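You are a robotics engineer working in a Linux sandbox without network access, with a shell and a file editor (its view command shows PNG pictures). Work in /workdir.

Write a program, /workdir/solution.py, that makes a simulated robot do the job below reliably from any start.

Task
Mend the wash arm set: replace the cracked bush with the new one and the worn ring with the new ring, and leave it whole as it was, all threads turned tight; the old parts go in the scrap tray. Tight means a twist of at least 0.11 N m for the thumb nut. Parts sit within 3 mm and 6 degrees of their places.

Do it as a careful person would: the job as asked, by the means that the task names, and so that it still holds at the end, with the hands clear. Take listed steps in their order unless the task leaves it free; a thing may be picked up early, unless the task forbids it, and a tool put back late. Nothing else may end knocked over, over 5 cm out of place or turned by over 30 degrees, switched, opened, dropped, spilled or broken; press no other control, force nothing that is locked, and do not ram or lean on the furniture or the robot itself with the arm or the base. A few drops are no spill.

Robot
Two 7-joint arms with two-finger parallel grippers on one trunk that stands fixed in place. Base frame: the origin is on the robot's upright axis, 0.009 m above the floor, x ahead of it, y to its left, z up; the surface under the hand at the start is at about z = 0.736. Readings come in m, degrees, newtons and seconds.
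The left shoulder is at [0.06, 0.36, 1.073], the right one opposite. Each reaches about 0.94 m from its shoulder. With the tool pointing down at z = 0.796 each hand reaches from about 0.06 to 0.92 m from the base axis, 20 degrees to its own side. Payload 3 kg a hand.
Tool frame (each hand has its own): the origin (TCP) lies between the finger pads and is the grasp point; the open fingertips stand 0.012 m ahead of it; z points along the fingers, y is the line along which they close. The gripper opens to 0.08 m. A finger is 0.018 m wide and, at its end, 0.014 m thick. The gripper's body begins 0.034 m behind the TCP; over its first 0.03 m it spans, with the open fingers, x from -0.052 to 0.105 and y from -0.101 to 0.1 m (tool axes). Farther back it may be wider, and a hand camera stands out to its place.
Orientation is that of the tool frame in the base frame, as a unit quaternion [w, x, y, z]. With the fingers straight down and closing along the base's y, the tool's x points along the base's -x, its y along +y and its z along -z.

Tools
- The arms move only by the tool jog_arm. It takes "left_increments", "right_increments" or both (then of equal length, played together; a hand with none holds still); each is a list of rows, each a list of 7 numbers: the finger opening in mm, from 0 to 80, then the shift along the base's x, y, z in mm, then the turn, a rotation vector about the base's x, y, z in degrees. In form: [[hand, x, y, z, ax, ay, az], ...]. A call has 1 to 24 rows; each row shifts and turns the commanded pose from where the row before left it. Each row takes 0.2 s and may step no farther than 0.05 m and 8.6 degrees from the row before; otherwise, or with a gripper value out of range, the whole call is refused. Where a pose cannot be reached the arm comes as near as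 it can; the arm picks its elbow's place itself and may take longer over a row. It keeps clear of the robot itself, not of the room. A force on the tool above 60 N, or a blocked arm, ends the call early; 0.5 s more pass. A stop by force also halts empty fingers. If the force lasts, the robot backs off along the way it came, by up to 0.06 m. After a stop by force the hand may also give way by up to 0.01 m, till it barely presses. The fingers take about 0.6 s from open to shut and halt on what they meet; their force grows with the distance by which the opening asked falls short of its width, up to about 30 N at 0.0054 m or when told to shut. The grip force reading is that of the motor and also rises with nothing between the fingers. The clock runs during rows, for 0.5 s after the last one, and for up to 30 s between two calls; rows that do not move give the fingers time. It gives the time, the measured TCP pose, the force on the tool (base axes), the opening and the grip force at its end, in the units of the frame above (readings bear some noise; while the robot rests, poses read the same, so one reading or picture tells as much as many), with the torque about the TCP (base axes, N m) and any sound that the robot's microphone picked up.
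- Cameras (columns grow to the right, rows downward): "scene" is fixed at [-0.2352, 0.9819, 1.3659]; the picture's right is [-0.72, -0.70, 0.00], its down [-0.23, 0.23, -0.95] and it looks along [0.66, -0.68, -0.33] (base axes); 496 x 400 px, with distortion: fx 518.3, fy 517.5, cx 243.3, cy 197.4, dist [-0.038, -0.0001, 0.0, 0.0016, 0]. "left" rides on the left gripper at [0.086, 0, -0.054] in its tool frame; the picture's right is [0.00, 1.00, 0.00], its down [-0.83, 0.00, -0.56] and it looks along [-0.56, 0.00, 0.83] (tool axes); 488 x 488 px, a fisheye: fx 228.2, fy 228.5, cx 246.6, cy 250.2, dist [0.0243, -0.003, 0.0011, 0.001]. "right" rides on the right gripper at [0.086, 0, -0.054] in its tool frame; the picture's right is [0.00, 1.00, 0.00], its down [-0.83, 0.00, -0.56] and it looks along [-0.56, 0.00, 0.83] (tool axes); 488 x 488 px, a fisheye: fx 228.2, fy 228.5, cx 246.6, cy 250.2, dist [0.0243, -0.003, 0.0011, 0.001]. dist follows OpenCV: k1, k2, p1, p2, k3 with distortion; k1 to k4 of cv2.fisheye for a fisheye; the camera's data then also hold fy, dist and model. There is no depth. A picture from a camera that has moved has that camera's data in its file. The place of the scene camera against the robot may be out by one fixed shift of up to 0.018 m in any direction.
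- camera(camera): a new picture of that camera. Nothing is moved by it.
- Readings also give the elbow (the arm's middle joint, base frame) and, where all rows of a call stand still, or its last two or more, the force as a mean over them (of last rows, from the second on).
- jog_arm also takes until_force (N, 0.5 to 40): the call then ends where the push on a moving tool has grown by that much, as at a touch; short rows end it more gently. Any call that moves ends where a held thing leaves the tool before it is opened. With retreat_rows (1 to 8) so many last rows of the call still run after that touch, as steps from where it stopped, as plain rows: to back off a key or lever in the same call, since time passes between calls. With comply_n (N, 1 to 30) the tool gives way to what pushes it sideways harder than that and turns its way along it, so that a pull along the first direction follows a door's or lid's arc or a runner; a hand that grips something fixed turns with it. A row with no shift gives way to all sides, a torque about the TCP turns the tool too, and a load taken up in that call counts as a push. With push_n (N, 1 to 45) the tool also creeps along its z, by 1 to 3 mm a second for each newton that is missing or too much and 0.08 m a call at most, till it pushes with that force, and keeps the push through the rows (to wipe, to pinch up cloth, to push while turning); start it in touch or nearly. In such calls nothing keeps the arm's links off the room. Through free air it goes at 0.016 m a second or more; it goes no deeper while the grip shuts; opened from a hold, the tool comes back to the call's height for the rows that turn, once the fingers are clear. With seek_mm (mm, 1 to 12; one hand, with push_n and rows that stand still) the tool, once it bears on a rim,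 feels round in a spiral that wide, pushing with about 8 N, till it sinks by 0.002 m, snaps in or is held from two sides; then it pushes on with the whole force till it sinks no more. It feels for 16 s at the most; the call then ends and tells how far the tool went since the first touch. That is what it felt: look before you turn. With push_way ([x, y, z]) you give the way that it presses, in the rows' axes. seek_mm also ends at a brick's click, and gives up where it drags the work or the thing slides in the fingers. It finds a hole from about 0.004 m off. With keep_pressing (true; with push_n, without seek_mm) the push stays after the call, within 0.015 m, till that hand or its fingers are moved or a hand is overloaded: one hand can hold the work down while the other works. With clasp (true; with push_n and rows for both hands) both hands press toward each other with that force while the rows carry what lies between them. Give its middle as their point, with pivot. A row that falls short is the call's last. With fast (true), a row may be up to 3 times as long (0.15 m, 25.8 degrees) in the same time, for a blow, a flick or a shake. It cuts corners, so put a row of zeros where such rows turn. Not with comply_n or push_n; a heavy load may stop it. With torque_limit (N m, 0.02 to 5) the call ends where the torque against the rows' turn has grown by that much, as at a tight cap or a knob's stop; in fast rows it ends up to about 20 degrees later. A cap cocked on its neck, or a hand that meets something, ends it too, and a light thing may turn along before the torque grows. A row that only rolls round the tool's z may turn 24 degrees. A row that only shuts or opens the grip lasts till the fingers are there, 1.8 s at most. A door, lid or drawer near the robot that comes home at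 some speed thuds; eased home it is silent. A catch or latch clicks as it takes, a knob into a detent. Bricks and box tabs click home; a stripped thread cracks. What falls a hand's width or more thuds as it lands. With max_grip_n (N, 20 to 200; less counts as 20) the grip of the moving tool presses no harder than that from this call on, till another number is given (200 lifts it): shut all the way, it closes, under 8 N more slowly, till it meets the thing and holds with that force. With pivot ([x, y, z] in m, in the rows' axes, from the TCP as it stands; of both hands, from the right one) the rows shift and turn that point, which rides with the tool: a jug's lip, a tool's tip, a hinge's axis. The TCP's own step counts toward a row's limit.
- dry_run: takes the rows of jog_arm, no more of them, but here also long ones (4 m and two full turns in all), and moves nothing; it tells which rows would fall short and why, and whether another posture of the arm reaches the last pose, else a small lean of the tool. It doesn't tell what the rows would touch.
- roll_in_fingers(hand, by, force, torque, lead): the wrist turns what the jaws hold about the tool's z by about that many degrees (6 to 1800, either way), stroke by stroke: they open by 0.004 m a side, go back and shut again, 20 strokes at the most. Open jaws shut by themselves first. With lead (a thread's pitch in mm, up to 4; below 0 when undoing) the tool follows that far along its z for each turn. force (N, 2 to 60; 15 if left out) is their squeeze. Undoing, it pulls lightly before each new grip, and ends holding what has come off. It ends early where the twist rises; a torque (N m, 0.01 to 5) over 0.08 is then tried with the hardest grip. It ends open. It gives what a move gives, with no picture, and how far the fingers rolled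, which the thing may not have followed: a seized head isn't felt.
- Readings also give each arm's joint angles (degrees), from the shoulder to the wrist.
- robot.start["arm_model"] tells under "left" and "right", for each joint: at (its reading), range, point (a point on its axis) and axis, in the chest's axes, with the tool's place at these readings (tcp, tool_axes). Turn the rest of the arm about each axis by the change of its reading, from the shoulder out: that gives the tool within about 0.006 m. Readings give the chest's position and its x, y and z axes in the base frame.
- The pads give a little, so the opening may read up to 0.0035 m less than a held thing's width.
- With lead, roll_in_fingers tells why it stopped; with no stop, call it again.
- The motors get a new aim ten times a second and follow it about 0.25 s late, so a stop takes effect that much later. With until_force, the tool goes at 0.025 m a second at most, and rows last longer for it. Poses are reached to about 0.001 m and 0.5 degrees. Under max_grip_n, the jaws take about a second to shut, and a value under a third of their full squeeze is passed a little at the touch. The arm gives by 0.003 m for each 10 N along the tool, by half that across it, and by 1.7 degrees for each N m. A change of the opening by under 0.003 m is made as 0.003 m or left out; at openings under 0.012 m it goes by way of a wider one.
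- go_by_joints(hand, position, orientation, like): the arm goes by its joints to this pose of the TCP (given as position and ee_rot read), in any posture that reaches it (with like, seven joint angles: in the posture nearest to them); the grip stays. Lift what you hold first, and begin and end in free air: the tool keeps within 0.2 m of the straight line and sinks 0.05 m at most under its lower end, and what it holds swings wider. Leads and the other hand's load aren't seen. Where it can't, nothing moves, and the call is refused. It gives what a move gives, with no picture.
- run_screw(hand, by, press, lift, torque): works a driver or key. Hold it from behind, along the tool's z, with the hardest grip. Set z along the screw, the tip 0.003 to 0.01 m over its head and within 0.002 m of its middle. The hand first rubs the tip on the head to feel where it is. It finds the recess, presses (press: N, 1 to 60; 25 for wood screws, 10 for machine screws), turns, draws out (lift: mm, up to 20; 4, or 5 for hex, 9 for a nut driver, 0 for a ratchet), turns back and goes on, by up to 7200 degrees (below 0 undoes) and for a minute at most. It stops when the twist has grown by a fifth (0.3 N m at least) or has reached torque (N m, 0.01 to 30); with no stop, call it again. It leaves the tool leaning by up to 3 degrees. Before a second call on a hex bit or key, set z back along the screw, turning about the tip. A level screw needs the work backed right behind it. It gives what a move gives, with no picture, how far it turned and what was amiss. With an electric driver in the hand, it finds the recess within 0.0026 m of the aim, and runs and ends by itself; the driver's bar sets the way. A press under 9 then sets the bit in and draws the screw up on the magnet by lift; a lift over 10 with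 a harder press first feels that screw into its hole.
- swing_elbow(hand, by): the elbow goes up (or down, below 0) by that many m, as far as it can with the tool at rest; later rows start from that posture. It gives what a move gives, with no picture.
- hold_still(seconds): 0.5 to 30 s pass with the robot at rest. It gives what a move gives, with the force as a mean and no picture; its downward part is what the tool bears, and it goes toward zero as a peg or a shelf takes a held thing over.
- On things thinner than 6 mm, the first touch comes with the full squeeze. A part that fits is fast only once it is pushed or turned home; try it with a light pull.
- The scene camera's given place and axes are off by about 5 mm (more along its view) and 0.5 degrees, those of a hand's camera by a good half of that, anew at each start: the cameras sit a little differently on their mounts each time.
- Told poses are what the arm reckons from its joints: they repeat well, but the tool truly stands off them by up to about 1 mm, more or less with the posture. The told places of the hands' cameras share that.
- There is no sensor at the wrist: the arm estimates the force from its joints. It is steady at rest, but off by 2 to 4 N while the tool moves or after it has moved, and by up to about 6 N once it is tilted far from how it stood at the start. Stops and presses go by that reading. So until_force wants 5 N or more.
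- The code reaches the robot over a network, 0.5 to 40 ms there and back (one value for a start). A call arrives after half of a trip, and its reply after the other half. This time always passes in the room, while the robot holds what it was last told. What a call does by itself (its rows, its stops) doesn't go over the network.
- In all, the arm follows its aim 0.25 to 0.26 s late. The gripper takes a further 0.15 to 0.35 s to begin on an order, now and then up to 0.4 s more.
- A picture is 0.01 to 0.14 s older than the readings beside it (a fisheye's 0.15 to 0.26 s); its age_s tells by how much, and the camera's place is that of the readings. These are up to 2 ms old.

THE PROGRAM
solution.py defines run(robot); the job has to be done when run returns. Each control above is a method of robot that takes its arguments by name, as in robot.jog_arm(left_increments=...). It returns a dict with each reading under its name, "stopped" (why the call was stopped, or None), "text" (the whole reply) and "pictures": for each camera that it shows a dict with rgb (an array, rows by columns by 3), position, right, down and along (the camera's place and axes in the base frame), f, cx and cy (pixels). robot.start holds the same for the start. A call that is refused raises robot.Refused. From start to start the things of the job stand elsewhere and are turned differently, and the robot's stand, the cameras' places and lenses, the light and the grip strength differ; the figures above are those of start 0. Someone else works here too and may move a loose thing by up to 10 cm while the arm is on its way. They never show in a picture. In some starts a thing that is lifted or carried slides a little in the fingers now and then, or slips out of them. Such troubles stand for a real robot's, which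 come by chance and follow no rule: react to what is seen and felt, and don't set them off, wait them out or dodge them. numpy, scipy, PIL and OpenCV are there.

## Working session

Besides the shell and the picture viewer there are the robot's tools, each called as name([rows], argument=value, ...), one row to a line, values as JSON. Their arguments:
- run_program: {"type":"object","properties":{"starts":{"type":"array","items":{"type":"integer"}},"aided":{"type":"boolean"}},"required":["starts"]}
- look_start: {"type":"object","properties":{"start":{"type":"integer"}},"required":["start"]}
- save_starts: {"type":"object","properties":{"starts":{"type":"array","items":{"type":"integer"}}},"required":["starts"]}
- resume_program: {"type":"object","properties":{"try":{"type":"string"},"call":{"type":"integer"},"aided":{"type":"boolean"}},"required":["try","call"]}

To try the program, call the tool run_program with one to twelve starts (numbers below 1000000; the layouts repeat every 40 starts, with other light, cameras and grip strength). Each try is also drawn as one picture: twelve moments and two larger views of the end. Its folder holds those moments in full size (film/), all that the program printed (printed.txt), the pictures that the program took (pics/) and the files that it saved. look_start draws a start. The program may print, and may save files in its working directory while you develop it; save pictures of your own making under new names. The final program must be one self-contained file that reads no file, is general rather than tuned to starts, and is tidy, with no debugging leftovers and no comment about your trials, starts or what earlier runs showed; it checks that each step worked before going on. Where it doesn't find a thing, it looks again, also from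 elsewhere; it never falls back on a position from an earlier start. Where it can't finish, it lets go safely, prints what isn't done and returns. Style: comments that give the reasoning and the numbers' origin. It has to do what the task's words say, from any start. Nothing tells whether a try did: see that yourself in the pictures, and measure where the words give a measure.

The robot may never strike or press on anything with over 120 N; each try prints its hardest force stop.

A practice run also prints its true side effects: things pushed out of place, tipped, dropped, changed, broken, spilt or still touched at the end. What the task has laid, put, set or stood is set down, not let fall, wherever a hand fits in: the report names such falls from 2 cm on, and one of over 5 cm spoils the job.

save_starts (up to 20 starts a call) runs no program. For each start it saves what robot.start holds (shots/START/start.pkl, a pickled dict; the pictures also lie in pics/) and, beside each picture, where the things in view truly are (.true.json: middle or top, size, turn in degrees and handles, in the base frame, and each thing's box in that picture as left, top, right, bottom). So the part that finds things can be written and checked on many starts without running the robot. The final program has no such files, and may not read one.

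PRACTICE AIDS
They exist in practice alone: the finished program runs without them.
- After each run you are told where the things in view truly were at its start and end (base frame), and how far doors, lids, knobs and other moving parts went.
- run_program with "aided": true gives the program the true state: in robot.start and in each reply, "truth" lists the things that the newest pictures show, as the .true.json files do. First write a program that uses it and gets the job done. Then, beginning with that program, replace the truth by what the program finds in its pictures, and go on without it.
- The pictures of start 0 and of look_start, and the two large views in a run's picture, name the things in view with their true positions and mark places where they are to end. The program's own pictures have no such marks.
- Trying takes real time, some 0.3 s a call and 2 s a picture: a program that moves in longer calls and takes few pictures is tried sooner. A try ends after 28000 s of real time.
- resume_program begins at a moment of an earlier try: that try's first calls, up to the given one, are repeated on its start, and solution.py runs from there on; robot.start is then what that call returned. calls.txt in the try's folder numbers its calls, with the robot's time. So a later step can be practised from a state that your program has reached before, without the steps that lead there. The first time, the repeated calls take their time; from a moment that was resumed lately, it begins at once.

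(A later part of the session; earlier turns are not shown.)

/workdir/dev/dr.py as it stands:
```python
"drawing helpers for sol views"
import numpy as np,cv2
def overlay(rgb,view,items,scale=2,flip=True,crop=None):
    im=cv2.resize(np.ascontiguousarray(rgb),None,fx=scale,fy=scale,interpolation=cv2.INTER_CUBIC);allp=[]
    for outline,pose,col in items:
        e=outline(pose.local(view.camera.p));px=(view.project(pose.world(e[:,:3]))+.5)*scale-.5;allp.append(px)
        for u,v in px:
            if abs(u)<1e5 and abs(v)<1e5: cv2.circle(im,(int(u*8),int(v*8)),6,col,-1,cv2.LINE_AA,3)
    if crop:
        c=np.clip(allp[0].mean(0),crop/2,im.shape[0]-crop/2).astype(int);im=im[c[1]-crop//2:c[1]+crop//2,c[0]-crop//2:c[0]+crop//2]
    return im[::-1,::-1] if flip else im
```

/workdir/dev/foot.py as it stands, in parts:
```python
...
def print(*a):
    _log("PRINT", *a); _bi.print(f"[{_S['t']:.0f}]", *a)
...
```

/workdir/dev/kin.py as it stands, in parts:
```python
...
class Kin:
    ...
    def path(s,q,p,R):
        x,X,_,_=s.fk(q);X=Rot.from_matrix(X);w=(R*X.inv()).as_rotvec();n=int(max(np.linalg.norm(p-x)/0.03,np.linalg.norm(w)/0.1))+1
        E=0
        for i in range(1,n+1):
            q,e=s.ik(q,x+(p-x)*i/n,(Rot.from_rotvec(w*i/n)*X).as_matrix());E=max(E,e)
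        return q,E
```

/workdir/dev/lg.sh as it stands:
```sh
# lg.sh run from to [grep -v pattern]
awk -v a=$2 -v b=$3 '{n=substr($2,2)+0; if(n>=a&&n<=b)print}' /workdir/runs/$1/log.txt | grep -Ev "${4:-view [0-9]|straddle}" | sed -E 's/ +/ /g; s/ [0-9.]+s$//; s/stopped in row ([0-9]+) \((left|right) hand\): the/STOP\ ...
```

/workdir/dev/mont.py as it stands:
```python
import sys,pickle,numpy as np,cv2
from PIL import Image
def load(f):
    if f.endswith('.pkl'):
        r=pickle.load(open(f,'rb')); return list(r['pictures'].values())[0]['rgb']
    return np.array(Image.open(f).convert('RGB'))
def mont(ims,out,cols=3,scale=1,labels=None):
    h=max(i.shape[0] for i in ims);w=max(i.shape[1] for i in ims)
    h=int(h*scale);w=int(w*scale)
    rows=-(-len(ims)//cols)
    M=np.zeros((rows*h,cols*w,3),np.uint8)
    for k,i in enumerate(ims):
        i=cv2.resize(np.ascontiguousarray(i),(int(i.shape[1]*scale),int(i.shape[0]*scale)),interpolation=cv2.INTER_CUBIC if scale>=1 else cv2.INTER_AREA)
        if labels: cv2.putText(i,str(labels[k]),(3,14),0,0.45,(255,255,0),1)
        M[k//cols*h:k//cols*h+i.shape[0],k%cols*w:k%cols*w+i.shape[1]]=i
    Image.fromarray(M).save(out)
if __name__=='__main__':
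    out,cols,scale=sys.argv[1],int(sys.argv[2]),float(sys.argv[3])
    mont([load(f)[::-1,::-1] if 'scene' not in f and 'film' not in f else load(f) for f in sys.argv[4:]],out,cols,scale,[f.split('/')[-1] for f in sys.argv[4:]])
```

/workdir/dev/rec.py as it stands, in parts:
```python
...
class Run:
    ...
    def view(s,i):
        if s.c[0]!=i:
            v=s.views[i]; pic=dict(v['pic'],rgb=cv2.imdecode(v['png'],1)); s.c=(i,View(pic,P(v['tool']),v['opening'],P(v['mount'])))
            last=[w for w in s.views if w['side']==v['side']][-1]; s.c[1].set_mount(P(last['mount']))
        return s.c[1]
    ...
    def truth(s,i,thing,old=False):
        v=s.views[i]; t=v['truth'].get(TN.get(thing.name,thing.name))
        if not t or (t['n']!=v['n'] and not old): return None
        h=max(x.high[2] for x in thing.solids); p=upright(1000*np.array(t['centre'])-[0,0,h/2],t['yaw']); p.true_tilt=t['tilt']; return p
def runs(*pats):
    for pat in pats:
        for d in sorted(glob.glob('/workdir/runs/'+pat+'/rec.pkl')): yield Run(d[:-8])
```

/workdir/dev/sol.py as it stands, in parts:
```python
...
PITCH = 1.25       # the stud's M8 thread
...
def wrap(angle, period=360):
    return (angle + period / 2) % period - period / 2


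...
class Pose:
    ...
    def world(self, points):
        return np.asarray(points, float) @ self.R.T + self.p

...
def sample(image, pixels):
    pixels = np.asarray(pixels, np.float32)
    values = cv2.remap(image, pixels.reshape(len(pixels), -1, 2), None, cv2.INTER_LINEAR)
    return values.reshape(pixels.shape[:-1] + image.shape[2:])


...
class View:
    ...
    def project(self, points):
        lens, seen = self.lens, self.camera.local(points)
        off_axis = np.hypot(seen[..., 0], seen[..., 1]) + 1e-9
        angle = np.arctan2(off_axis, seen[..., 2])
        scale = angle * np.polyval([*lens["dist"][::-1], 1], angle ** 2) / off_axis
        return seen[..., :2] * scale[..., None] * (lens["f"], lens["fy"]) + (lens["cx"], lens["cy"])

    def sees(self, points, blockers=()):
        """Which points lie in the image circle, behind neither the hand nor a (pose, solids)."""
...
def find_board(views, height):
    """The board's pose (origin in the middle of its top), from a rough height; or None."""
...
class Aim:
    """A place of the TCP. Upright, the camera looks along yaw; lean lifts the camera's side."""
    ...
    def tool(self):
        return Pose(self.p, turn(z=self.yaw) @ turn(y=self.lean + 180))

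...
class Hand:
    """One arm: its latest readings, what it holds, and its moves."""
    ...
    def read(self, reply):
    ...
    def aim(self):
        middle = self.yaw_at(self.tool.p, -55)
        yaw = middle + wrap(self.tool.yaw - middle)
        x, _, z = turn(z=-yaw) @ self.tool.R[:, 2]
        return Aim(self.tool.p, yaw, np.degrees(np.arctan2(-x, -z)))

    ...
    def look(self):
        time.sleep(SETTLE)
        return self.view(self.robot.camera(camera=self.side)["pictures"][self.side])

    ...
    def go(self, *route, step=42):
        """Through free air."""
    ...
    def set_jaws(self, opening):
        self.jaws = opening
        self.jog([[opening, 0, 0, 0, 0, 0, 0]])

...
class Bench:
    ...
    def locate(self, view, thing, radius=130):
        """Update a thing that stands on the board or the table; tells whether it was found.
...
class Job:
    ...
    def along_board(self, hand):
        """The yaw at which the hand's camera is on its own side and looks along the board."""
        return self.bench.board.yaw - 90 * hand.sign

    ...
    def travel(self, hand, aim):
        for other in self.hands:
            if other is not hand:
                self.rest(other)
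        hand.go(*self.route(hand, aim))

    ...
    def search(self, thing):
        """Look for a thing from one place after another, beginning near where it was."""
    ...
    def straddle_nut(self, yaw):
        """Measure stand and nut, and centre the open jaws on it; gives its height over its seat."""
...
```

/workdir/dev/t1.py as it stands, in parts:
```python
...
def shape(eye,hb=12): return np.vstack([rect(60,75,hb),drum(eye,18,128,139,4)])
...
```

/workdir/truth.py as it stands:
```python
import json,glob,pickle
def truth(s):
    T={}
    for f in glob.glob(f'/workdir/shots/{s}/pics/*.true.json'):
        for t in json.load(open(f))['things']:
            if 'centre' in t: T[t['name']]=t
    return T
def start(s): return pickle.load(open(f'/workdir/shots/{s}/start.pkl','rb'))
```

```bash
cd /workdir; grep dry runs/013*/log.txt | sed -E 's/ +/ /g' | cut -c1-200 | head -20; cat dev/kin.py | head -50; python3 - <<'E'
import sys;sys.path.insert(0,'dev')
from truth import *
import numpy as np
o=[]
for s in range(40):
    T=truth(s);c=1000*np.array(T['cracked bush']['centre']);o.append((round(np.hypot(c[0]-60,abs(c[1])-360)),s,int(c[0]),int(c[1]),round(np.hypot(*c[:2])),int((T['thumb nut']['yaw']-T['grey wash arm']['yaw'])%360) if 'thumb nut' in T else None))
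print(sorted(o))
from rec import *
for r in runs('013*'):
    q=[]
    for v in r.views:
        T=v['truth']
        if 'thumb nut' in T and 'service stand' in T and T['thumb nut']['n']==v['n']: 
            x=int((T['thumb nut']['yaw']-T['service stand']['yaw'])%360)
            if not q or q[-1]!=x:q.append(x)
    print(r.name,q)
E
```

```text
runs/013_start10/log.txt: 137.1 #82 dry left left hand would fall short: row 2, 3 (row 2: the arm is stretched; short by 0.012 m and 0.0 degrees; no clear 
runs/013_start28/log.txt: 385.1 #273 dry left left hand would fall short: row 5 (row 5: the arm is stretched; short by 0.006 m and 3.0 degrees; no clear pos
import sys;sys.path.insert(0,'/workdir')
import numpy as np
from scipy.spatial.transform import Rotation as Rot
from truth import *
from base import down
class Kin:
    def __init__(s,st,side):
        m=st['arm_model'][side];s.at=np.radians(m['at']);s.rng=np.radians(m['range'])
        c=np.array(st['chest position'])
        s.pt=np.array(m['point'])+c;s.ax=np.array(m['axis']);s.ax/=np.linalg.norm(s.ax,axis=1)[:,None];s.tcp=np.array(m['tcp'])+c;s.R=np.array(m['tool_axes']).T
    def fk(s,q):
        R=np.eye(3);t=np.zeros(3);P=[];A=[]
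        Q=Rot.from_rotvec(s.ax*(q-s.at)[:,None]).as_matrix()
        for i in range(7):
            P.append(R@s.pt[i]+t);A.append(R@s.ax[i])
            t=t+R@(s.pt[i]-Q[i]@s.pt[i]);R=R@Q[i]
        return R@s.tcp+t,R@s.R,np.array(P),np.array(A)
    def ik(s,q,p,R,it=12):
        for _ in range(it):
            x,X,P,A=s.fk(q)
            e=np.r_[p-x,0.3*Rot.from_matrix(R@X.T).as_rotvec()]
            if np.linalg.norm(e)<1e-4:break
            J=np.vstack([np.cross(A,x-P).T,0.3*A.T])
            q=np.clip(q+J.T@np.linalg.solve(J@J.T+1e-4*np.eye(6),e),s.rng[:,0],s.rng[:,1]);q[3]=max(q[3],np.radians(26))
        return q,np.linalg.norm(e)
    def path(s,q,p,R):
        x,X,_,_=s.fk(q);X=Rot.from_matrix(X);w=(R*X.inv()).as_rotvec();n=int(max(np.linalg.norm(p-x)/0.03,np.linalg.norm(w)/0.1))+1
        E=0
        for i in range(1,n+1):
            q,e=s.ik(q,x+(p-x)*i/n,(Rot.from_rotvec(w*i/n)*X).as_matrix());E=max(E,e)
        return q,E
[(662, 1, 683, 136, 696, 0), (683, 31, 705, 135, 718, 0), (684, 26, 712, 154, 728, 0), (690, 19, 702, 108, 710, 0), (706, 23, 698, -58, 700, 0), (706, 39, 688, 38, 689, 0), (708, 10, 706, 71, 710, 0), (712, 2, 738, 144, 752, 0), (720, 22, 715, -61, 718, 0), (723, 13, 705, -33, 706, 0), (729, 36, 760, -158, 776, 0), (730, 7, 701, -10, 701, 0), (734, 37, 713, 25, 713, 0), (737, 14, 778, -192, 801, 0), (739, 33, 728, 43, 729, 0), (740, 30, 780, -190, 803, 0), (742, 3, 721, -22, 721, 0), (743, 21, 733, 45, 734, 0), (746, 4, 788, 195, 812, 0), (747, 15, 717, 5, 717, 0), (748, 18, 762, 102, 769, 0), (754, 6, 727, 8, 727, 0), (755, 16, 768, 97, 774, 0), (761, 20, 755, 49, 757, 0), (771, 38, 811, 187, 832, 0), (777, 24, 794, 106, 801, 0), (777, 29, 760, 22, 760, 0), (777, 32, 767, -38, 768, 0), (778, 5, 812, -161, 828, 0), (780, 34, 801, -116, 809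, 0), (782, 25, 772, -37, 773, 0), (784, 0, 771, 30, 772, 0), (790, 27, 793, 66, 796, 0), (791, 11, 805, -93, 810, 0), (796, 12, 788, 39, 789, 0), (799, 17, 797, 52, 799, 0), (801, 8, 838, 170, 855, 0), (801, 9, 801, -55, 803, 0), (801, 35, 793, -36, 794, 0), (803, 28, 834, 148, 847, 0)]
013_start0 [0, 20, 285, 189, 93, 357, 261, 165, 70, 333, 108]
013_start1 [0, 20, 284, 188, 93, 357, 261, 165, 70, 334, 94, 238, 334, 70, 166, 262, 358, 94, 195, 237]
013_start10 [0, 20, 284, 189, 94, 358, 262, 165, 70, 334, 92, 91, 237, 334, 70, 167, 262, 358, 93, 202, 237]
013_start2 [0, 20, 284, 188, 93, 357, 262, 166, 69, 333, 89, 88, 237, 333, 70, 166, 261, 357, 92, 188, 37, 318, 242]
013_start28 [0, 19, 283, 187, 92, 357, 262, 166, 69, 335, 98]
013_start4 [0, 20, 285, 189, 94, 357, 262, 166, 70, 334, 98, 238, 334, 70, 166, 262, 359, 95, 191, 117, 237]
013_start5 [0, 14, 279, 183, 87, 351, 256, 161, 65, 329, 63, 62]
013_start9 [0, 20, 285, 189, 93, 357, 262, 166, 71, 334, 47, 238, 333, 69, 164, 261, 0, 95, 190, 61, 177]
```

```bash
cd /workdir/dev; cat > x1.py <<'E'

def _exp(self):
    b, h = self.bench, self.main; R = self.robot; out = open("exp.txt", "w", buffering=1)
    def rel(tag, more=""):
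        v = h.look(); T = _S["truth"]; b.locate(v, b.stand)
        _bi.print(f"{_S['t']:.0f} {tag}: nut-stand {wrap(T['thumb nut']['yaw'] - T['service stand']['yaw'])} stand {T['service stand']['yaw']} {b.stand.pose.yaw:.2f} tool {h.tool.yaw:.2f}", more, file=out)
    def jog(rows, **k):
        r = R.jog_arm(**{h.side + "_increments": rows}, **k); h.read(r); return r
    def steps(by, n, **k):
        o = []
        for _ in range(n):
            r = jog([[0, 0, 0, 0, 0, 0, by]] + [[0] * 7] * 3, **k); o.append(f"{h.tool.yaw:.1f}:{r[h.side + '_moment'][2]:.3f}")
        return " ".join(o) + f" F {r[h.side + '_contact_force']}"
    yaw = self.along_board(h); h.jaws = 48; self.travel(h, Aim(b.stand.pose.p, yaw)); self.straddle_nut(yaw); rel("start")
    h.set_jaws(0); rel("loosen small", steps(0.25, 10)); rel("more", steps(10, 4)); h.set_jaws(48)
    for tq in (0.05, 0.09, 0.12, 0.15, 0.18, 0.25):
        r = R.roll_in_fingers(hand=h.side, by=60 if tq < 0.06 else 12, force=30, torque=tq, lead=PITCH); h.read(r)
        rel(f"roll {tq}", {k: v for k, v in r.items() if not k.startswith(("left_", "right_", "chest", "text", "truth", "pictures", "time"))})
        h.set_jaws(48); h.go(replace(h.aim, lean=0)); self.straddle_nut(h.aim.yaw)
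    h.set_jaws(0); rel("loosen small", steps(0.25, 10)); rel("tighten small", steps(-0.5, 16)); h.set_jaws(48); self.straddle_nut(h.aim.yaw)
    h.set_jaws(0); jog([[0, 0, 0, -4, 0, 0, 0]]); rel("pressed", steps(-0.5, 8)); jog([[0, 0, 0, 4, 0, 0, 0]]); h.set_jaws(48); self.straddle_nut(h.aim.yaw)
    h.set_jaws(0); rel("loosen small", steps(0.25, 12)); h.set_jaws(48)
Job.steps = lambda self: [("s", self.survey), ("e", lambda: _exp(self))]
E
cat sol.py foot.py x1.py > ../solution.py
```

```text
(no output)
```

run_program(starts=[2,4,5,9], aided=true)

```text
start 2: the program ran to its end; ended at 221 s after 122 calls; force stops 0; side effects: none; picture: runs/014_start2/film.png
truly, at the start (base frame, m): new bush middle [0.601, 0.333, 0.767], turned -138.0 degrees; grey wash arm middle [0.738, 0.144, 0.829], turned -90.0 degrees; new ring middle [0.525, 0.316, 0.764], turned -72.0 degrees; steel rinse arm middle [0.738, 0.144, 0.868], turned -90.0 degrees; thumb nut middle [0.738, 0.144, 0.889], turned -90.0 degrees; cracked bush middle [0.738, 0.144, 0.807], turned -90.0 degrees; worn ring middle [0.738, 0.144, 0.85], turned -90.0 degrees; scrap tray top [0.635, -0.167, 0.763], turned -90.0 degrees; scrap tray middle [0.635, -0.167, 0.774], turned -90.0 degrees
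truly, at the end (base frame, m): new bush middle [0.601, 0.333, 0.767], turned -138.0 degrees; grey wash arm middle [0.738, 0.144, 0.829], turned -89.0 degrees; new ring middle [0.525, 0.316, 0.764], turned -72.0 degrees; steel rinse arm middle [0.738, 0.144, 0.868], turned -89.0 degrees; thumb nut middle [0.738, 0.144, 0.889], turned -82.0 degrees; cracked bush middle [0.738, 0.144, 0.807], turned -89.0 degrees; worn ring middle [0.738, 0.144, 0.85], turned -89.0 degrees; scrap tray top [0.635, -0.167, 0.763], turned -90.0 degrees
[216] Done: the set is whole and tight, and the old parts are in the tray.

start 4: the program ran to its end; ended at 216 s after 123 calls; force stops 0; side effects: none; picture: runs/014_start4/film.png
truly, at the start (base frame, m): new bush middle [0.693, 0.309, 0.765], turned -83.0 degrees; grey wash arm middle [0.788, 0.195, 0.827], turned -76.0 degrees; new ring middle [0.566, 0.342, 0.764], turned -129.0 degrees; steel rinse arm middle [0.788, 0.195, 0.866], turned -76.0 degrees; thumb nut middle [0.788, 0.195, 0.887], turned -76.0 degrees; cracked bush middle [0.788, 0.195, 0.805], turned -76.0 degrees; worn ring middle [0.788, 0.195, 0.848], turned -76.0 degrees; scrap tray top [0.763, -0.131, 0.761], turned -76.0 degrees; scrap tray middle [0.763, -0.131, 0.772], turned -76.0 degrees
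truly, at the end (base frame, m): new bush middle [0.693, 0.309, 0.765], turned -83.0 degrees; grey wash arm middle [0.788, 0.195, 0.827], turned -76.0 degrees; new ring middle [0.566, 0.342, 0.764], turned -129.0 degrees; steel rinse arm middle [0.788, 0.195, 0.866], turned -76.0 degrees; thumb nut middle [0.788, 0.195, 0.887], turned -73.0 degrees; cracked bush middle [0.788, 0.195, 0.805], turned -76.0 degrees; worn ring middle [0.788, 0.195, 0.848], turned -76.0 degrees; scrap tray top [0.763, -0.131, 0.761], turned -76.0 degrees
[213] Done: the set is whole and tight, and the old parts are in the tray.

start 5: the program ran to its end; ended at 223 s after 124 calls; force stops 0; side effects: none; picture: runs/014_start5/film.png
truly, at the start (base frame, m): new bush middle [0.679, 0.0, 0.753], turned 35.0 degrees; grey wash arm middle [0.812, -0.161, 0.815], turned -102.0 degrees; new ring middle [0.833, 0.015, 0.752], turned -41.0 degrees; steel rinse arm middle [0.812, -0.161, 0.854], turned -102.0 degrees; thumb nut middle [0.812, -0.161, 0.876], turned -102.0 degrees; cracked bush middle [0.812, -0.161, 0.793], turned -102.0 degrees; worn ring middle [0.812, -0.161, 0.836], turned -102.0 degrees; scrap tray top [0.643, -0.442, 0.749], turned -102.0 degrees; scrap tray middle [0.643, -0.442, 0.76], turned -102.0 degrees
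truly, at the end (base frame, m): new bush middle [0.679, 0.0, 0.753], turned 35.0 degrees; grey wash arm middle [0.812, -0.161, 0.815], turned -102.0 degrees; new ring middle [0.833, 0.015, 0.752], turned -41.0 degrees; steel rinse arm middle [0.812, -0.161, 0.854], turned -102.0 degrees; thumb nut middle [0.812, -0.161, 0.876], turned -101.0 degrees; cracked bush middle [0.812, -0.161, 0.793], turned -102.0 degrees; worn ring middle [0.812, -0.161, 0.836], turned -102.0 degrees; scrap tray top [0.643, -0.442, 0.749], turned -102.0 degrees; scrap tray middle [0.643, -0.442, 0.76], turned -102.0 degrees
[219] Done: the set is whole and tight, and the old parts are in the tray.

start 9: the program ran to its end; ended at 224 s after 123 calls; force stops 0; side effects: none; picture: runs/014_start9/film.png
truly, at the start (base frame, m): new bush middle [0.689, 0.226, 0.753], turned -130.0 degrees; grey wash arm middle [0.801, -0.055, 0.815], turned -102.0 degrees; new ring middle [0.734, 0.135, 0.752], turned 92.0 degrees; steel rinse arm middle [0.801, -0.055, 0.854], turned -102.0 degrees; thumb nut middle [0.801, -0.055, 0.875], turned -102.0 degrees; cracked bush middle [0.801, -0.055, 0.793], turned -102.0 degrees; worn ring middle [0.801, -0.055, 0.836], turned -102.0 degrees; scrap tray top [0.635, -0.337, 0.749], turned -102.0 degrees; scrap tray middle [0.635, -0.337, 0.76], turned -102.0 degrees
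truly, at the end (base frame, m): new bush middle [0.689, 0.226, 0.753], turned -130.0 degrees; grey wash arm middle [0.801, -0.055, 0.815], turned -102.0 degrees; new ring middle [0.734, 0.135, 0.752], turned 92.0 degrees; steel rinse arm middle [0.801, -0.055, 0.854], turned -102.0 degrees; thumb nut middle [0.801, -0.055, 0.875], turned -100.0 degrees; cracked bush middle [0.801, -0.055, 0.793], turned -102.0 degrees; worn ring middle [0.801, -0.055, 0.836], turned -102.0 degrees; scrap tray top [0.635, -0.337, 0.749], turned -102.0 degrees; scrap tray middle [0.635, -0.337, 0.76], turned -102.0 degrees; red crew t-shirt middle [0.741, -0.617, 0.783], its own corners (two of the hem, then the upper outer ends) [[0.648, -0.606, 0.742], [0.755, -0.602, 0.74], [0.636, -0.727, 0.751], [0.686, -0.545, 0.74]], the middle of its top edge [0.842, -0.671, 0.743], 12% lying open
[219] Done: the set is whole and tight, and the old parts are in the tray.
```

```bash
cd /workdir; for s in 2 4 5 9; do echo == $s; cat runs/014_start$s/exp.txt | sed 's/the twist at the wrist rose to the torque asked for/ROSE/'; done
```

```text
== 2
26 start: nut-stand 0.0 stand -90.0 90.47 tool -89.51 
42 loosen small: nut-stand 1.0 stand -89.0 90.58 tool -88.06 -89.5:0.150 -89.4:-0.040 -89.4:-0.030 -89.4:-0.380 -89.4:-0.360 -89.4:-0.370 -88.9:-0.490 -88.9:-0.470 -88.4:-0.570 -88.1:-0.610 F [0.6, 0.2, 0.5]
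48 more: nut-stand 42.0 stand -89.0 90.76 tool -47.03 -78.0:-0.480 -67.4:0.110 -57.1:0.170 -47.0:0.110 F [-0.1, -1.1, 0.0]
62 roll 0.05: nut-stand 26.0 stand -89.0 90.65 tool -61.50 {'stopped': 'ROSE', 'fingers rolled': 1.0, 'strokes': 2}
79 roll 0.09: nut-stand 23.0 stand -89.0 90.67 tool -63.09 {'stopped': 'ROSE', 'fingers rolled': 1.0, 'strokes': 2}
94 roll 0.12: nut-stand 21.0 stand -89.0 90.68 tool -64.17 {'stopped': 'ROSE', 'fingers rolled': 1.0, 'strokes': 2}
110 roll 0.15: nut-stand 19.0 stand -89.0 90.66 tool -65.25 {'stopped': 'ROSE', 'fingers rolled': 1.0, 'strokes': 2}
126 roll 0.18: nut-stand 16.0 stand -89.0 90.69 tool -66.08 {'stopped': 'ROSE', 'fingers rolled': 1.0, 'strokes': 2}
141 roll 0.25: nut-stand 13.0 stand -89.0 90.65 tool -67.67 {'stopped': 'ROSE', 'fingers rolled': 0.0, 'strokes': 2}
158 loosen small: nut-stand 15.0 stand -89.0 90.76 tool -65.76 -67.7:0.010 -67.6:-0.190 -67.6:-0.170 -67.3:-0.410 -67.3:-0.400 -67.0:-0.420 -66.7:-0.390 -66.4:-0.350 -66.2:-0.380 -65.8:-0.380 F [0.8, -0.2, 0.1]
180 tighten small: nut-stand 8.0 stand -89.0 90.58 tool -72.18 -65.8:-0.030 -65.8:-0.020 -66.0:0.180 -66.3:0.420 -66.9:0.460 -67.2:0.480 -67.7:0.530 -68.1:0.540 -68.9:0.520 -69.1:0.540 -69.6:0.590 -70.3:0.560 -70.4:0.580 -71.2:0.550 -71.6:0.580 -72.2:0.560 F [0.6, 0.2, 0.4]
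195 pressed: nut-stand 7.0 stand -90.0 90.47 tool -75.78 -73.3:0.230 -73.3:0.490 -73.4:0.480 -73.7:0.550 -74.5:0.580 -74.8:0.600 -75.5:0.620 -75.8:0.660 F [-2.4, -0.1, 7.0]
215 loosen small: nut-stand 8.0 stand -89.0 90.56 tool -75.21 -76.9:0.030 -76.8:-0.230 -76.8:-0.170 -76.8:-0.150 -76.7:-0.490 -76.7:-0.480 -76.2:-0.550 -76.2:-0.560 -75.7:-0.530 -75.7:-0.530 -75.2:-0.550 -75.2:-0.520 F [0.8, -0.5, -0.6]
== 4
26 start: nut-stand 0.0 stand -76.0 104.35 tool -75.87 
41 loosen small: nut-stand 3.0 stand -76.0 104.43 tool -73.74 -75.9:-0.180 -75.7:-0.420 -75.7:-0.410 -75.6:-0.460 -75.0:-0.490 -75.0:-0.500 -74.4:-0.450 -74.4:-0.500 -74.3:-0.500 -73.7:-0.400 F [0.0, 1.0, -1.1]
47 more: nut-stand 43.0 stand -76.0 104.55 tool -33.61 -63.6:-0.330 -53.6:-0.250 -43.4:-0.090 -33.6:-0.180 F [-0.1, 0.3, -0.3]
61 roll 0.05: nut-stand 25.0 stand -76.0 104.41 tool -49.80 {'stopped': 'ROSE', 'fingers rolled': 1.0, 'strokes': 2}
77 roll 0.09: nut-stand 20.0 stand -76.0 104.39 tool -53.90 {'stopped': 'ROSE', 'fingers rolled': 1.0, 'strokes': 2}
92 roll 0.12: nut-stand 16.0 stand -76.0 104.39 tool -56.46 {'stopped': 'ROSE', 'fingers rolled': 1.0, 'strokes': 2}
106 roll 0.15: nut-stand 13.0 stand -76.0 104.31 tool -59.08 {'stopped': 'ROSE', 'fingers rolled': 1.0, 'strokes': 2}
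122 roll 0.18: nut-stand 9.0 stand -76.0 104.35 tool -61.49 {'stopped': 'ROSE', 'fingers rolled': 1.0, 'strokes': 2}
136 roll 0.25: nut-stand 1.0 stand -76.0 104.41 tool -68.91 {'stopped': 'ROSE', 'fingers rolled': 1.0, 'strokes': 2}
154 loosen small: nut-stand 3.0 stand -76.0 104.46 tool -66.59 -68.9:-0.080 -68.7:-0.260 -68.7:-0.340 -68.7:-0.310 -67.8:-0.360 -67.8:-0.360 -67.8:-0.360 -67.2:-0.490 -67.2:-0.470 -66.6:-0.470 F [1.9, 0.8, -1.3]
175 tighten small: nut-stand 0.0 stand -76.0 104.22 tool -73.17 -66.6:-0.260 -66.7:-0.070 -67.6:-0.050 -68.1:-0.040 -68.1:-0.090 -68.7:-0.140 -69.2:0.000 -69.3:0.280 -69.4:0.550 -69.9:0.570 -70.5:0.520 -70.6:0.590 -71.3:0.660 -72.0:0.620 -72.2:0.430 -73.2:0.580 F [2.8, 0.2, -1.3]
190 pressed: nut-stand 0.0 stand -76.0 104.10 tool -76.68 -74.5:0.030 -74.6:0.330 -74.6:0.310 -74.9:0.480 -75.6:0.580 -75.9:0.580 -76.6:0.550 -76.7:0.530 F [1.2, -0.6, 3.0]
211 loosen small: nut-stand 3.0 stand -76.0 104.14 tool -75.46 -78.4:-0.210 -78.2:-0.430 -78.2:-0.430 -77.5:-0.440 -77.5:-0.490 -77.5:-0.440 -76.9:-0.590 -76.8:-0.560 -76.8:-0.570 -76.2:-0.530 -76.2:-0.510 -75.5:-0.490 F [-0.6, 1.5, -0.6]
== 5
26 start: nut-stand 0.0 stand -102.0 77.62 tool 78.07 
41 loosen small: nut-stand 1.0 stand -102.0 77.73 tool 79.86 78.1:0.120 78.2:-0.110 78.2:-0.160 78.2:-0.240 78.6:-0.150 78.7:-0.090 79.1:-0.190 79.1:-0.150 79.5:-0.260 79.9:-0.280 F [0.0, 1.7, 0.7]
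47 more: nut-stand 42.0 stand -102.0 78.04 tool 120.41 89.9:-0.120 100.1:-0.110 110.4:0.070 120.4:0.130 F [2.2, 1.3, 0.6]
62 roll 0.05: nut-stand 25.0 stand -102.0 77.85 tool 104.70 {'stopped': 'ROSE', 'fingers rolled': 3.0, 'strokes': 2}
78 roll 0.09: nut-stand 21.0 stand -102.0 77.86 tool 102.09 {'stopped': 'ROSE', 'fingers rolled': 1.0, 'strokes': 2}
94 roll 0.12: nut-stand 18.0 stand -102.0 77.81 tool 99.41 {'stopped': 'ROSE', 'fingers rolled': 1.0, 'strokes': 2}
110 roll 0.15: nut-stand 15.0 stand -102.0 77.92 tool 97.87 {'stopped': 'ROSE', 'fingers rolled': 1.0, 'strokes': 2}
126 roll 0.18: nut-stand 12.0 stand -102.0 77.90 tool 95.84 {'stopped': 'ROSE', 'fingers rolled': 1.0, 'strokes': 2}
143 roll 0.25: nut-stand 5.0 stand -102.0 77.76 tool 93.49 {'stopped': 'ROSE', 'fingers rolled': 1.0, 'strokes': 2}
160 loosen small: nut-stand 5.0 stand -102.0 77.87 tool 95.19 93.5:-0.060 93.7:-0.240 93.7:-0.210 93.8:-0.270 94.3:-0.240 94.4:-0.240 94.4:-0.250 95.1:-0.100 95.2:-0.160 95.2:-0.200 F [0.7, 0.5, -0.5]
182 tighten small: nut-stand -1.0 stand -102.0 77.62 tool 89.35 95.3:-0.120 94.9:0.260 94.9:0.350 94.6:0.340 94.2:0.300 93.6:0.260 93.2:0.370 92.4:0.360 92.1:0.330 91.6:0.420 91.1:0.400 90.6:0.470 90.0:0.470 89.6:0.370 89.5:0.530 89.4:0.810 F [0.9, -0.2, -0.4]
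197 pressed: nut-stand 0.0 stand -103.0 77.45 tool 85.22 87.7:0.350 87.7:0.610 87.6:0.830 87.2:0.710 87.0:0.800 86.3:0.770 85.8:0.790 85.2:0.710 F [0.5, 0.6, 4.8]
218 loosen small: nut-stand 2.0 stand -102.0 77.60 tool 86.19 83.8:-0.010 84.1:-0.230 84.1:-0.200 84.5:-0.330 84.5:-0.300 84.5:-0.240 84.9:-0.530 85.4:-0.450 85.4:-0.470 85.8:-0.400 85.8:-0.370 86.2:-0.340 F [1.3, 0.3, -0.2]
== 9
27 start: nut-stand 0.0 stand -102.0 78.00 tool 78.23 
43 loosen small: nut-stand 2.0 stand -102.0 78.09 tool 80.43 78.2:0.030 78.3:-0.140 78.3:-0.120 78.4:-0.200 79.1:-0.200 79.1:-0.170 79.1:-0.200 79.8:-0.240 79.8:-0.250 80.4:-0.170 F [-1.6, -1.0, -4.7]
48 more: nut-stand 43.0 stand -102.0 78.48 tool 120.77 90.2:-0.150 100.4:-0.040 110.8:0.020 120.8:-0.080 F [-2.7, -1.7, -4.3]
65 roll 0.05: nut-stand 24.0 stand -102.0 78.17 tool 103.07 {'stopped': 'ROSE', 'head pan, tilt': [-7.4, 41.9], 'fingers rolled': 2.0, 'strokes': 2}
82 roll 0.09: nut-stand 20.0 stand -102.0 78.08 tool 100.30 {'stopped': 'ROSE', 'head pan, tilt': [-7.4, 41.9], 'fingers rolled': 1.0, 'strokes': 2}
97 roll 0.12: nut-stand 15.0 stand -102.0 78.09 tool 96.81 {'stopped': 'ROSE', 'head pan, tilt': [-7.4, 41.9], 'fingers rolled': 1.0, 'strokes': 2}
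113 roll 0.15: nut-stand 12.0 stand -102.0 78.17 tool 94.46 {'stopped': 'ROSE', 'head pan, tilt': [-7.4, 41.9], 'fingers rolled': 1.0, 'strokes': 2}
128 roll 0.18: nut-stand 2.0 stand -102.0 78.17 tool 91.78 {'stopped': 'ROSE', 'head pan, tilt': [-7.4, 41.9], 'fingers rolled': 1.0, 'strokes': 2}
144 roll 0.25: nut-stand 0.0 stand -102.0 78.15 tool 90.49 {'stopped': 'ROSE', 'head pan, tilt': [-7.4, 41.9], 'fingers rolled': 1.0, 'strokes': 2}
161 loosen small: nut-stand 1.0 stand -102.0 78.22 tool 92.27 90.6:-0.020 90.8:-0.060 91.0:-0.080 91.1:-0.240 91.3:-0.290 91.5:-0.300 91.5:-0.330 91.8:-0.280 92.1:-0.320 92.3:-0.310 F [-0.8, -1.4, -1.0]
183 tighten small: nut-stand 0.0 stand -102.0 77.88 tool 86.11 92.4:-0.120 92.3:0.080 92.1:0.130 91.6:0.180 91.5:0.450 91.1:0.610 91.0:0.710 90.5:0.810 89.8:0.790 89.1:0.720 88.7:0.640 88.2:0.740 87.2:0.620 87.1:0.540 86.5:0.500 86.1:0.710 F [2.4, -0.4, -1.0]
198 pressed: nut-stand 0.0 stand -102.0 77.73 tool 81.89 84.6:0.140 84.4:0.380 84.3:0.290 84.0:0.470 83.4:0.500 82.9:0.620 82.5:0.640 81.9:0.700 F [-1.3, -1.4, 4.7]
217 loosen small: nut-stand 2.0 stand -102.0 77.86 tool 83.11 80.8:0.120 81.0:-0.120 81.0:-0.090 81.1:-0.170 81.7:-0.240 81.7:-0.230 82.3:-0.250 82.5:-0.240 82.5:-0.240 83.1:-0.170 83.1:-0.160 83.1:-0.190 F [-1.7, -0.9, -0.7]
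```

```bash
cd /workdir; sh dev/lg.sh 013_start2 154 176 'view [0-9]|straddle|see (new ring|thumb|steel|scrap|worn|crack)'; echo; sh dev/lg.sh 013_start28 236 243 'view [0-9]|straddle|see (thumb|steel|scrap|worn|crack)'; python3 - <<'E'
from truth import *
m=start(0)['arm_model']['left'];print(m['range'],m['at'])
E
```

```text
 227.9 #154 > mount new bush
 227.9 #154 > pick_up new bush left 47
 231.9 #155 jog_ r 11 [-231.4 -376.2 134. 0.2 0.2 44.4] -> [ 401.9 -529.3 1059.4] o 50.1 F [-0.8 0.9 -0.2] M [-0.15, 0.01, 0.13] 
 237.2 #157 jog_ l 24 [ 176.4 -174.1 -110. 0.2 -0.4 -189.4] -> [577.8 353.5 949. ] o 61.9 F [1. 0. 0.2] M [-0.12, 0.12, 0.01] 
 239.9 #158 jog_ l 9 [ 22.1 -21.8 -23.7 -25.6 -39.4 -23.7] -> [599.9 331.2 924.2] o 61.9 F [-0.7 0.7 3. ] M [-0.02, 0.09, -0.02] 
 239.9 #159 see stand v37 g1 m 0.86 vis 0.92 [737.1 143.9 758.7] err [ 0.1 -0.1 0.2] yaw -0.3
 239.9 #159 see grey wash arm v37 g1 m 0.63 vis 0.98 [629.3 133.3 758.3] err [-0.7 -0.7 -0.7] yaw 0.2
 239.9 #159 see new bush v37 g1 m 0.93 vis 1.00 [600.3 332.8 758.9] err [-0.7 -0.2 -0.1]
 239.9 #159 see new bush v37 g1 m 0.93 vis 1.00 [600.3 332.8 758.7] err [-0.7 -0.2 -0.3]
 241.8 #160 jog_ l 4 [ -2.2 3.2 -94. 0.2 0.2 0.5] -> [597.4 335.1 830.1] o 61.9 F [-1.5 -0.5 1.3] M [0.04, -0.16, 0.22] 
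 241.8 #161 see new bush v38 g1 m 0.90 vis 1.00 [600.5 332.8 759.2] err [-0.5 -0.2 0.2]
 241.8 #161 see new bush v38 g1 m 0.90 vis 1.00 [600.4 332.8 758.7] err [-0.6 -0.2 -0.3]
 241.8 #161 > descend left 18
 243.3 #162 jog_ l 2 [ 0.5 -0.7 -36.9 -0.1 -0. -0. ] -> [598.9 334. 793.3] o 61.9 F [-0.7 0.2 2.2] M [-0.08, -0.13, 0.06] 
 244.1 #163 jog_ l 1 [ -1. 0.4 -18.1 -0.1 -0. -0. ] {uf: 7} -> [599.5 335.7 785.5] o 61.9 F [-1.6 1. 1.8] M [-0.2, -0.13, 0.04] ['left hand out of reach']
 245.7 #164 jog_ l 1 [0. 0. 0. 0. 0. 0.] -> [599.5 335.6 785.7] o 39.1 F [-1.9 0.5 1.6] M [-0.19, -0.14, 0.08] 
 245.7 #164 > lift left
 247.2 #165 jog_ l 5 [ 0. 0. 139. 0.3 -0.2 0. ] -> [599.4 335.2 924.2] o 39.1 F [-1.3 0.9 -1.1] M [-0.26, -0.35, 0.01] 
 247.2 #165 > thread new bush
 250.0 #167 jog_ l 8 [ 135.5 -192.4 0.5 0.3 -0.5 60.2] -> [734.4 142.9 924.9] o 39.1 F [-3.5 -1.5 1.1] M [0.14, -0.12, -0.18] 
 250.0 #168 see stand v39 g1 m 0.91 vis 0.64 [737.6 144. 758.7] err [0.6 0. 0.2] yaw -0.5
 250.0 #168 see new bush v39 g10 m 0.74 vis 0.97 [737.2 144.8 898.2] err [-0. -0.4 0.2] tilt 2.4/1
 251.5 #169 jog_ l 2 [ 0.3 -0.6 -2.5 -0.4 -0.2 0.2] -> [734.5 142.8 923. ] o 39.1 F [-3.9 -0.7 0.4] M [0.15, -0.14, -0.23] 
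 256.3 #170 jog_ l 6 [ 0.2 -0.5 -100.6 0. 0.1 0.2] {uf: 7} -> [734.9 142.3 825.6] o 39.1 F [-2.8 -0.3 1.2] M [-0.08, -0.12, -0.1] STOP6 force; the commanded pose now lies on the row's line, as far along as the tool got 
 257.4 #171 jog_ l 1 [0. 0. 0. 0. 0. 0.] -> [734.9 142.3 825.5] o 56.2 F [-2.9 -0.5 0.6] M [-0.06, -0.12, -0.1] 
 258.7 #172 jog_ l 4 [ 0. 0. 99.2 0.3 0.1 0. ] -> [734.4 142.2 924.8] o 56.2 F [-3.7 -1.2 0.3] M [0.05, -0.38, -0.11] 
 258.7 #173 see stand v40 g1 m 0.93 vis 0.79 [737.2 143.7 758.7] err [ 0.2 -0.3 0.2] yaw -0.6
 258.7 #173 see new bush v40 g1 m 0.81 vis 0.83 [737.2 143.7 798.6] err [-0.8 -0.3 -0.4]
 258.7 #173 > lay_ready new ring
 258.7 #174 > mount grey wash arm
 258.7 #174 > pick_up grey wash arm left 0
 262.6 #176 jog_ l 14 [-105.3 60.1 -0.1 -22. 41.7 62.7] -> [629.1 202.5 924.6] o 59.2 F [-1.2 0.7 0.7] M [-0.03, -0.12, 0.04] 

 344.6 #236 jog_ l 3 [ -0.8 0.5 -56.9 0.1 0.3 0.1] {uf: 7} -> [838.1 145.1 888.4] o 28.6 F [-2.4 0.4 -1. ] M [0.0, -0.22, -0.06] STOP2 force; the commanded pose now lies on the row's line, as far along as the tool got 
 344.6 #236 > lift left
 345.3 #237 jog_ l 1 [ 0. 0. 5.4 -0. 0.1 -0. ] {uf: 12} -> [838.4 145.5 892.9] o 28.6 F [-0.6 -1.3 -0.5] M [0.07, -0.17, -0.12] 
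 346.2 #238 jog_ l 1 [ 0. 0. 26.1 -0. 0.1 -0. ] -> [836.1 145.7 919.7] o 28.6 F [-0.9 -0.7 -0.7] M [0.25, -0.08, -0.03] 
 346.9 #239 jog_ l 1 [ 1.1 -0.3 -0.7 0.1 0.2 0.1] -> [836.1 145.9 919.1] o 28.6 F [-0.6 -0.3 -0.4] M [0.23, -0.06, -0.03] ['left hand out of reach']
 346.9 #240 see stand v53 g1 m 0.96 vis 0.76 [837. 145.1 753. ] err [ 1. -1.9 -0.5] yaw 0.4
 346.9 #240 see new ring v53 g10 m 0.76 vis 0.99 [835.9 145.3 901.9] err [-0.1 -1.7 -0.1] tilt 0.8/0
 348.4 #241 jog_ l 2 [ 1.1 -0.2 -11.9 0.1 0.1 0.1] -> [836.7 145.8 906.7] o 28.6 F [-0.9 0.7 0. ] M [0.1, -0.19, -0.09] 
 351.4 #242 jog_ l 3 [ 0.5 -0.1 -55.5 -0. -0. -0. ] {uf: 7} -> [836.9 145.4 853.5] o 28.6 F [-1.4 -0.9 1.6] M [0.29, -0.16, -0.04] STOP3 force; the commanded pose now lies on the row's line, as far along as the tool got 
 352.6 #243 jog_ l 1 [0. 0. 0. 0. 0. 0.] -> [836.9 145.4 853.5] o 44.6 F [-0.6 -1. 1.6] M [0.31, -0.17, -0.02] 
[[-164.0, 164.0], [-99.0, 99.0], [-164.0, 164.0], [6.0, 174.0], [-164.0, 164.0], [-33.0, 179.0], [-209.0, 119.0]] [5.63, 6.2, 4.1, 112.54, -0.6, 61.29, 9.9]
```

```bash
cd /workdir/dev; cat > tr.py <<'E'
import re,glob,numpy as np,sys
np.set_printoptions(suppress=True,precision=2)
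D={1:[],2:[],3:[],6:[]};V=[]
for f in glob.glob('../runs/'+sys.argv[1]+'/log.txt'):
    E={'l':[],'r':[]};C={'l':0,'r':0}
    for l in open(f):
        m=re.search(r'(jog_|roll) ([lr]) \d+ \[([^\]]*)\].*-> \[([^\]]*)\]',l)
        if not m: continue
        s=m[2]
        if 'stopped' in l or 'reach' in l or m[1]=='roll': E[s]=[];continue
        d=np.array(m[3].split(),float);C[s]=C[s]+d[:3];E[s].append(np.array(m[4].split(),float)-C[s])
        for k in D:
            if len(E[s])>k: D[k].append(E[s][-1]-E[s][-1-k])
        if len(E[s])>1 and 'until' in l: V.append(E[s][-1]-E[s][-2])
for k in D: print(k,len(D[k]),np.mean(D[k],0),np.std(D[k],0))
print('feel',np.mean(V,0),np.std(V,0))
E
python3 tr.py '013*'; grep -c "> thread" ../runs/013*/log.txt | tr '\n' ' '; for f in ../runs/013*/log.txt; do awk '/> thread/{t=1;n=$NF} /> (mount|screw_on|lay_down|line_up|lay_ready)/{t=0} t&&/> lift/{print FILENAME,$2,n}' $f; done
cat > te.py <<'E'
# table extent in board axes
import sys;sys.path.insert(0,'..')
from truth import *
from rec import *
ims=[]
for s in (0,1,5,19,26,28,31,8):
    class F: start=start(s)
    H=[Hand(F,k) for k in('left','right')];V=[h.view(F.start['pictures'][h.side]) for h in H];b=find_board(V,750)
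    g=np.dstack([*np.meshgrid(np.arange(400,-700,-3.),np.arange(700,-700,-3.),indexing='ij')]);g=b.world(np.dstack([g,np.full(g.shape[:2],-6)]));im=np.zeros(g.shape,np.uint8)
    for v in V:
        m=v.sees(g);im[m]=sample(v.lens['rgb'],v.project(g))[m]
    for x in(-175,-300,-400): im[(400-x)//3]=(255,0,255)
    ims.append(im)
mont(ims,'/tmp/a.png',4)
E
python3 te.py
```

```text
1 1114 [-0.01 -0.    0.01] [0.55 0.54 0.59]
2 992 [-0.   -0.01  0.02] [0.53 0.57 0.7 ]
3 880 [-0.01 -0.    0.  ] [0.61 0.6  0.73]
6 600 [-0.03 -0.    0.04] [0.6  0.64 0.86]
feel [-0.03  0.02 -0.  ] [0.36 0.41 0.7 ]
../runs/013_start0/log.txt:0 ../runs/013_start1/log.txt:5 ../runs/013_start10/log.txt:5 ../runs/013_start2/log.txt:6 ../runs/013_start28/log.txt:5 ../runs/013_start4/log.txt:5 ../runs/013_start5/log.txt:0 ../runs/013_start9/log.txt:5 ../runs/013_start28/log.txt #175 bush
../runs/013_start28/log.txt #181 bush
../runs/013_start28/log.txt #187 bush
../runs/013_start28/log.txt #193 bush
../runs/013_start28/log.txt #236 ring
../runs/013_start4/log.txt #188 bush
../runs/013_start4/log.txt #194 bush
../runs/013_start4/log.txt #200 bush
../runs/013_start4/log.txt #206 bush
../runs/013_start4/log.txt #248 ring
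../runs/013_start9/log.txt #208 ring
```

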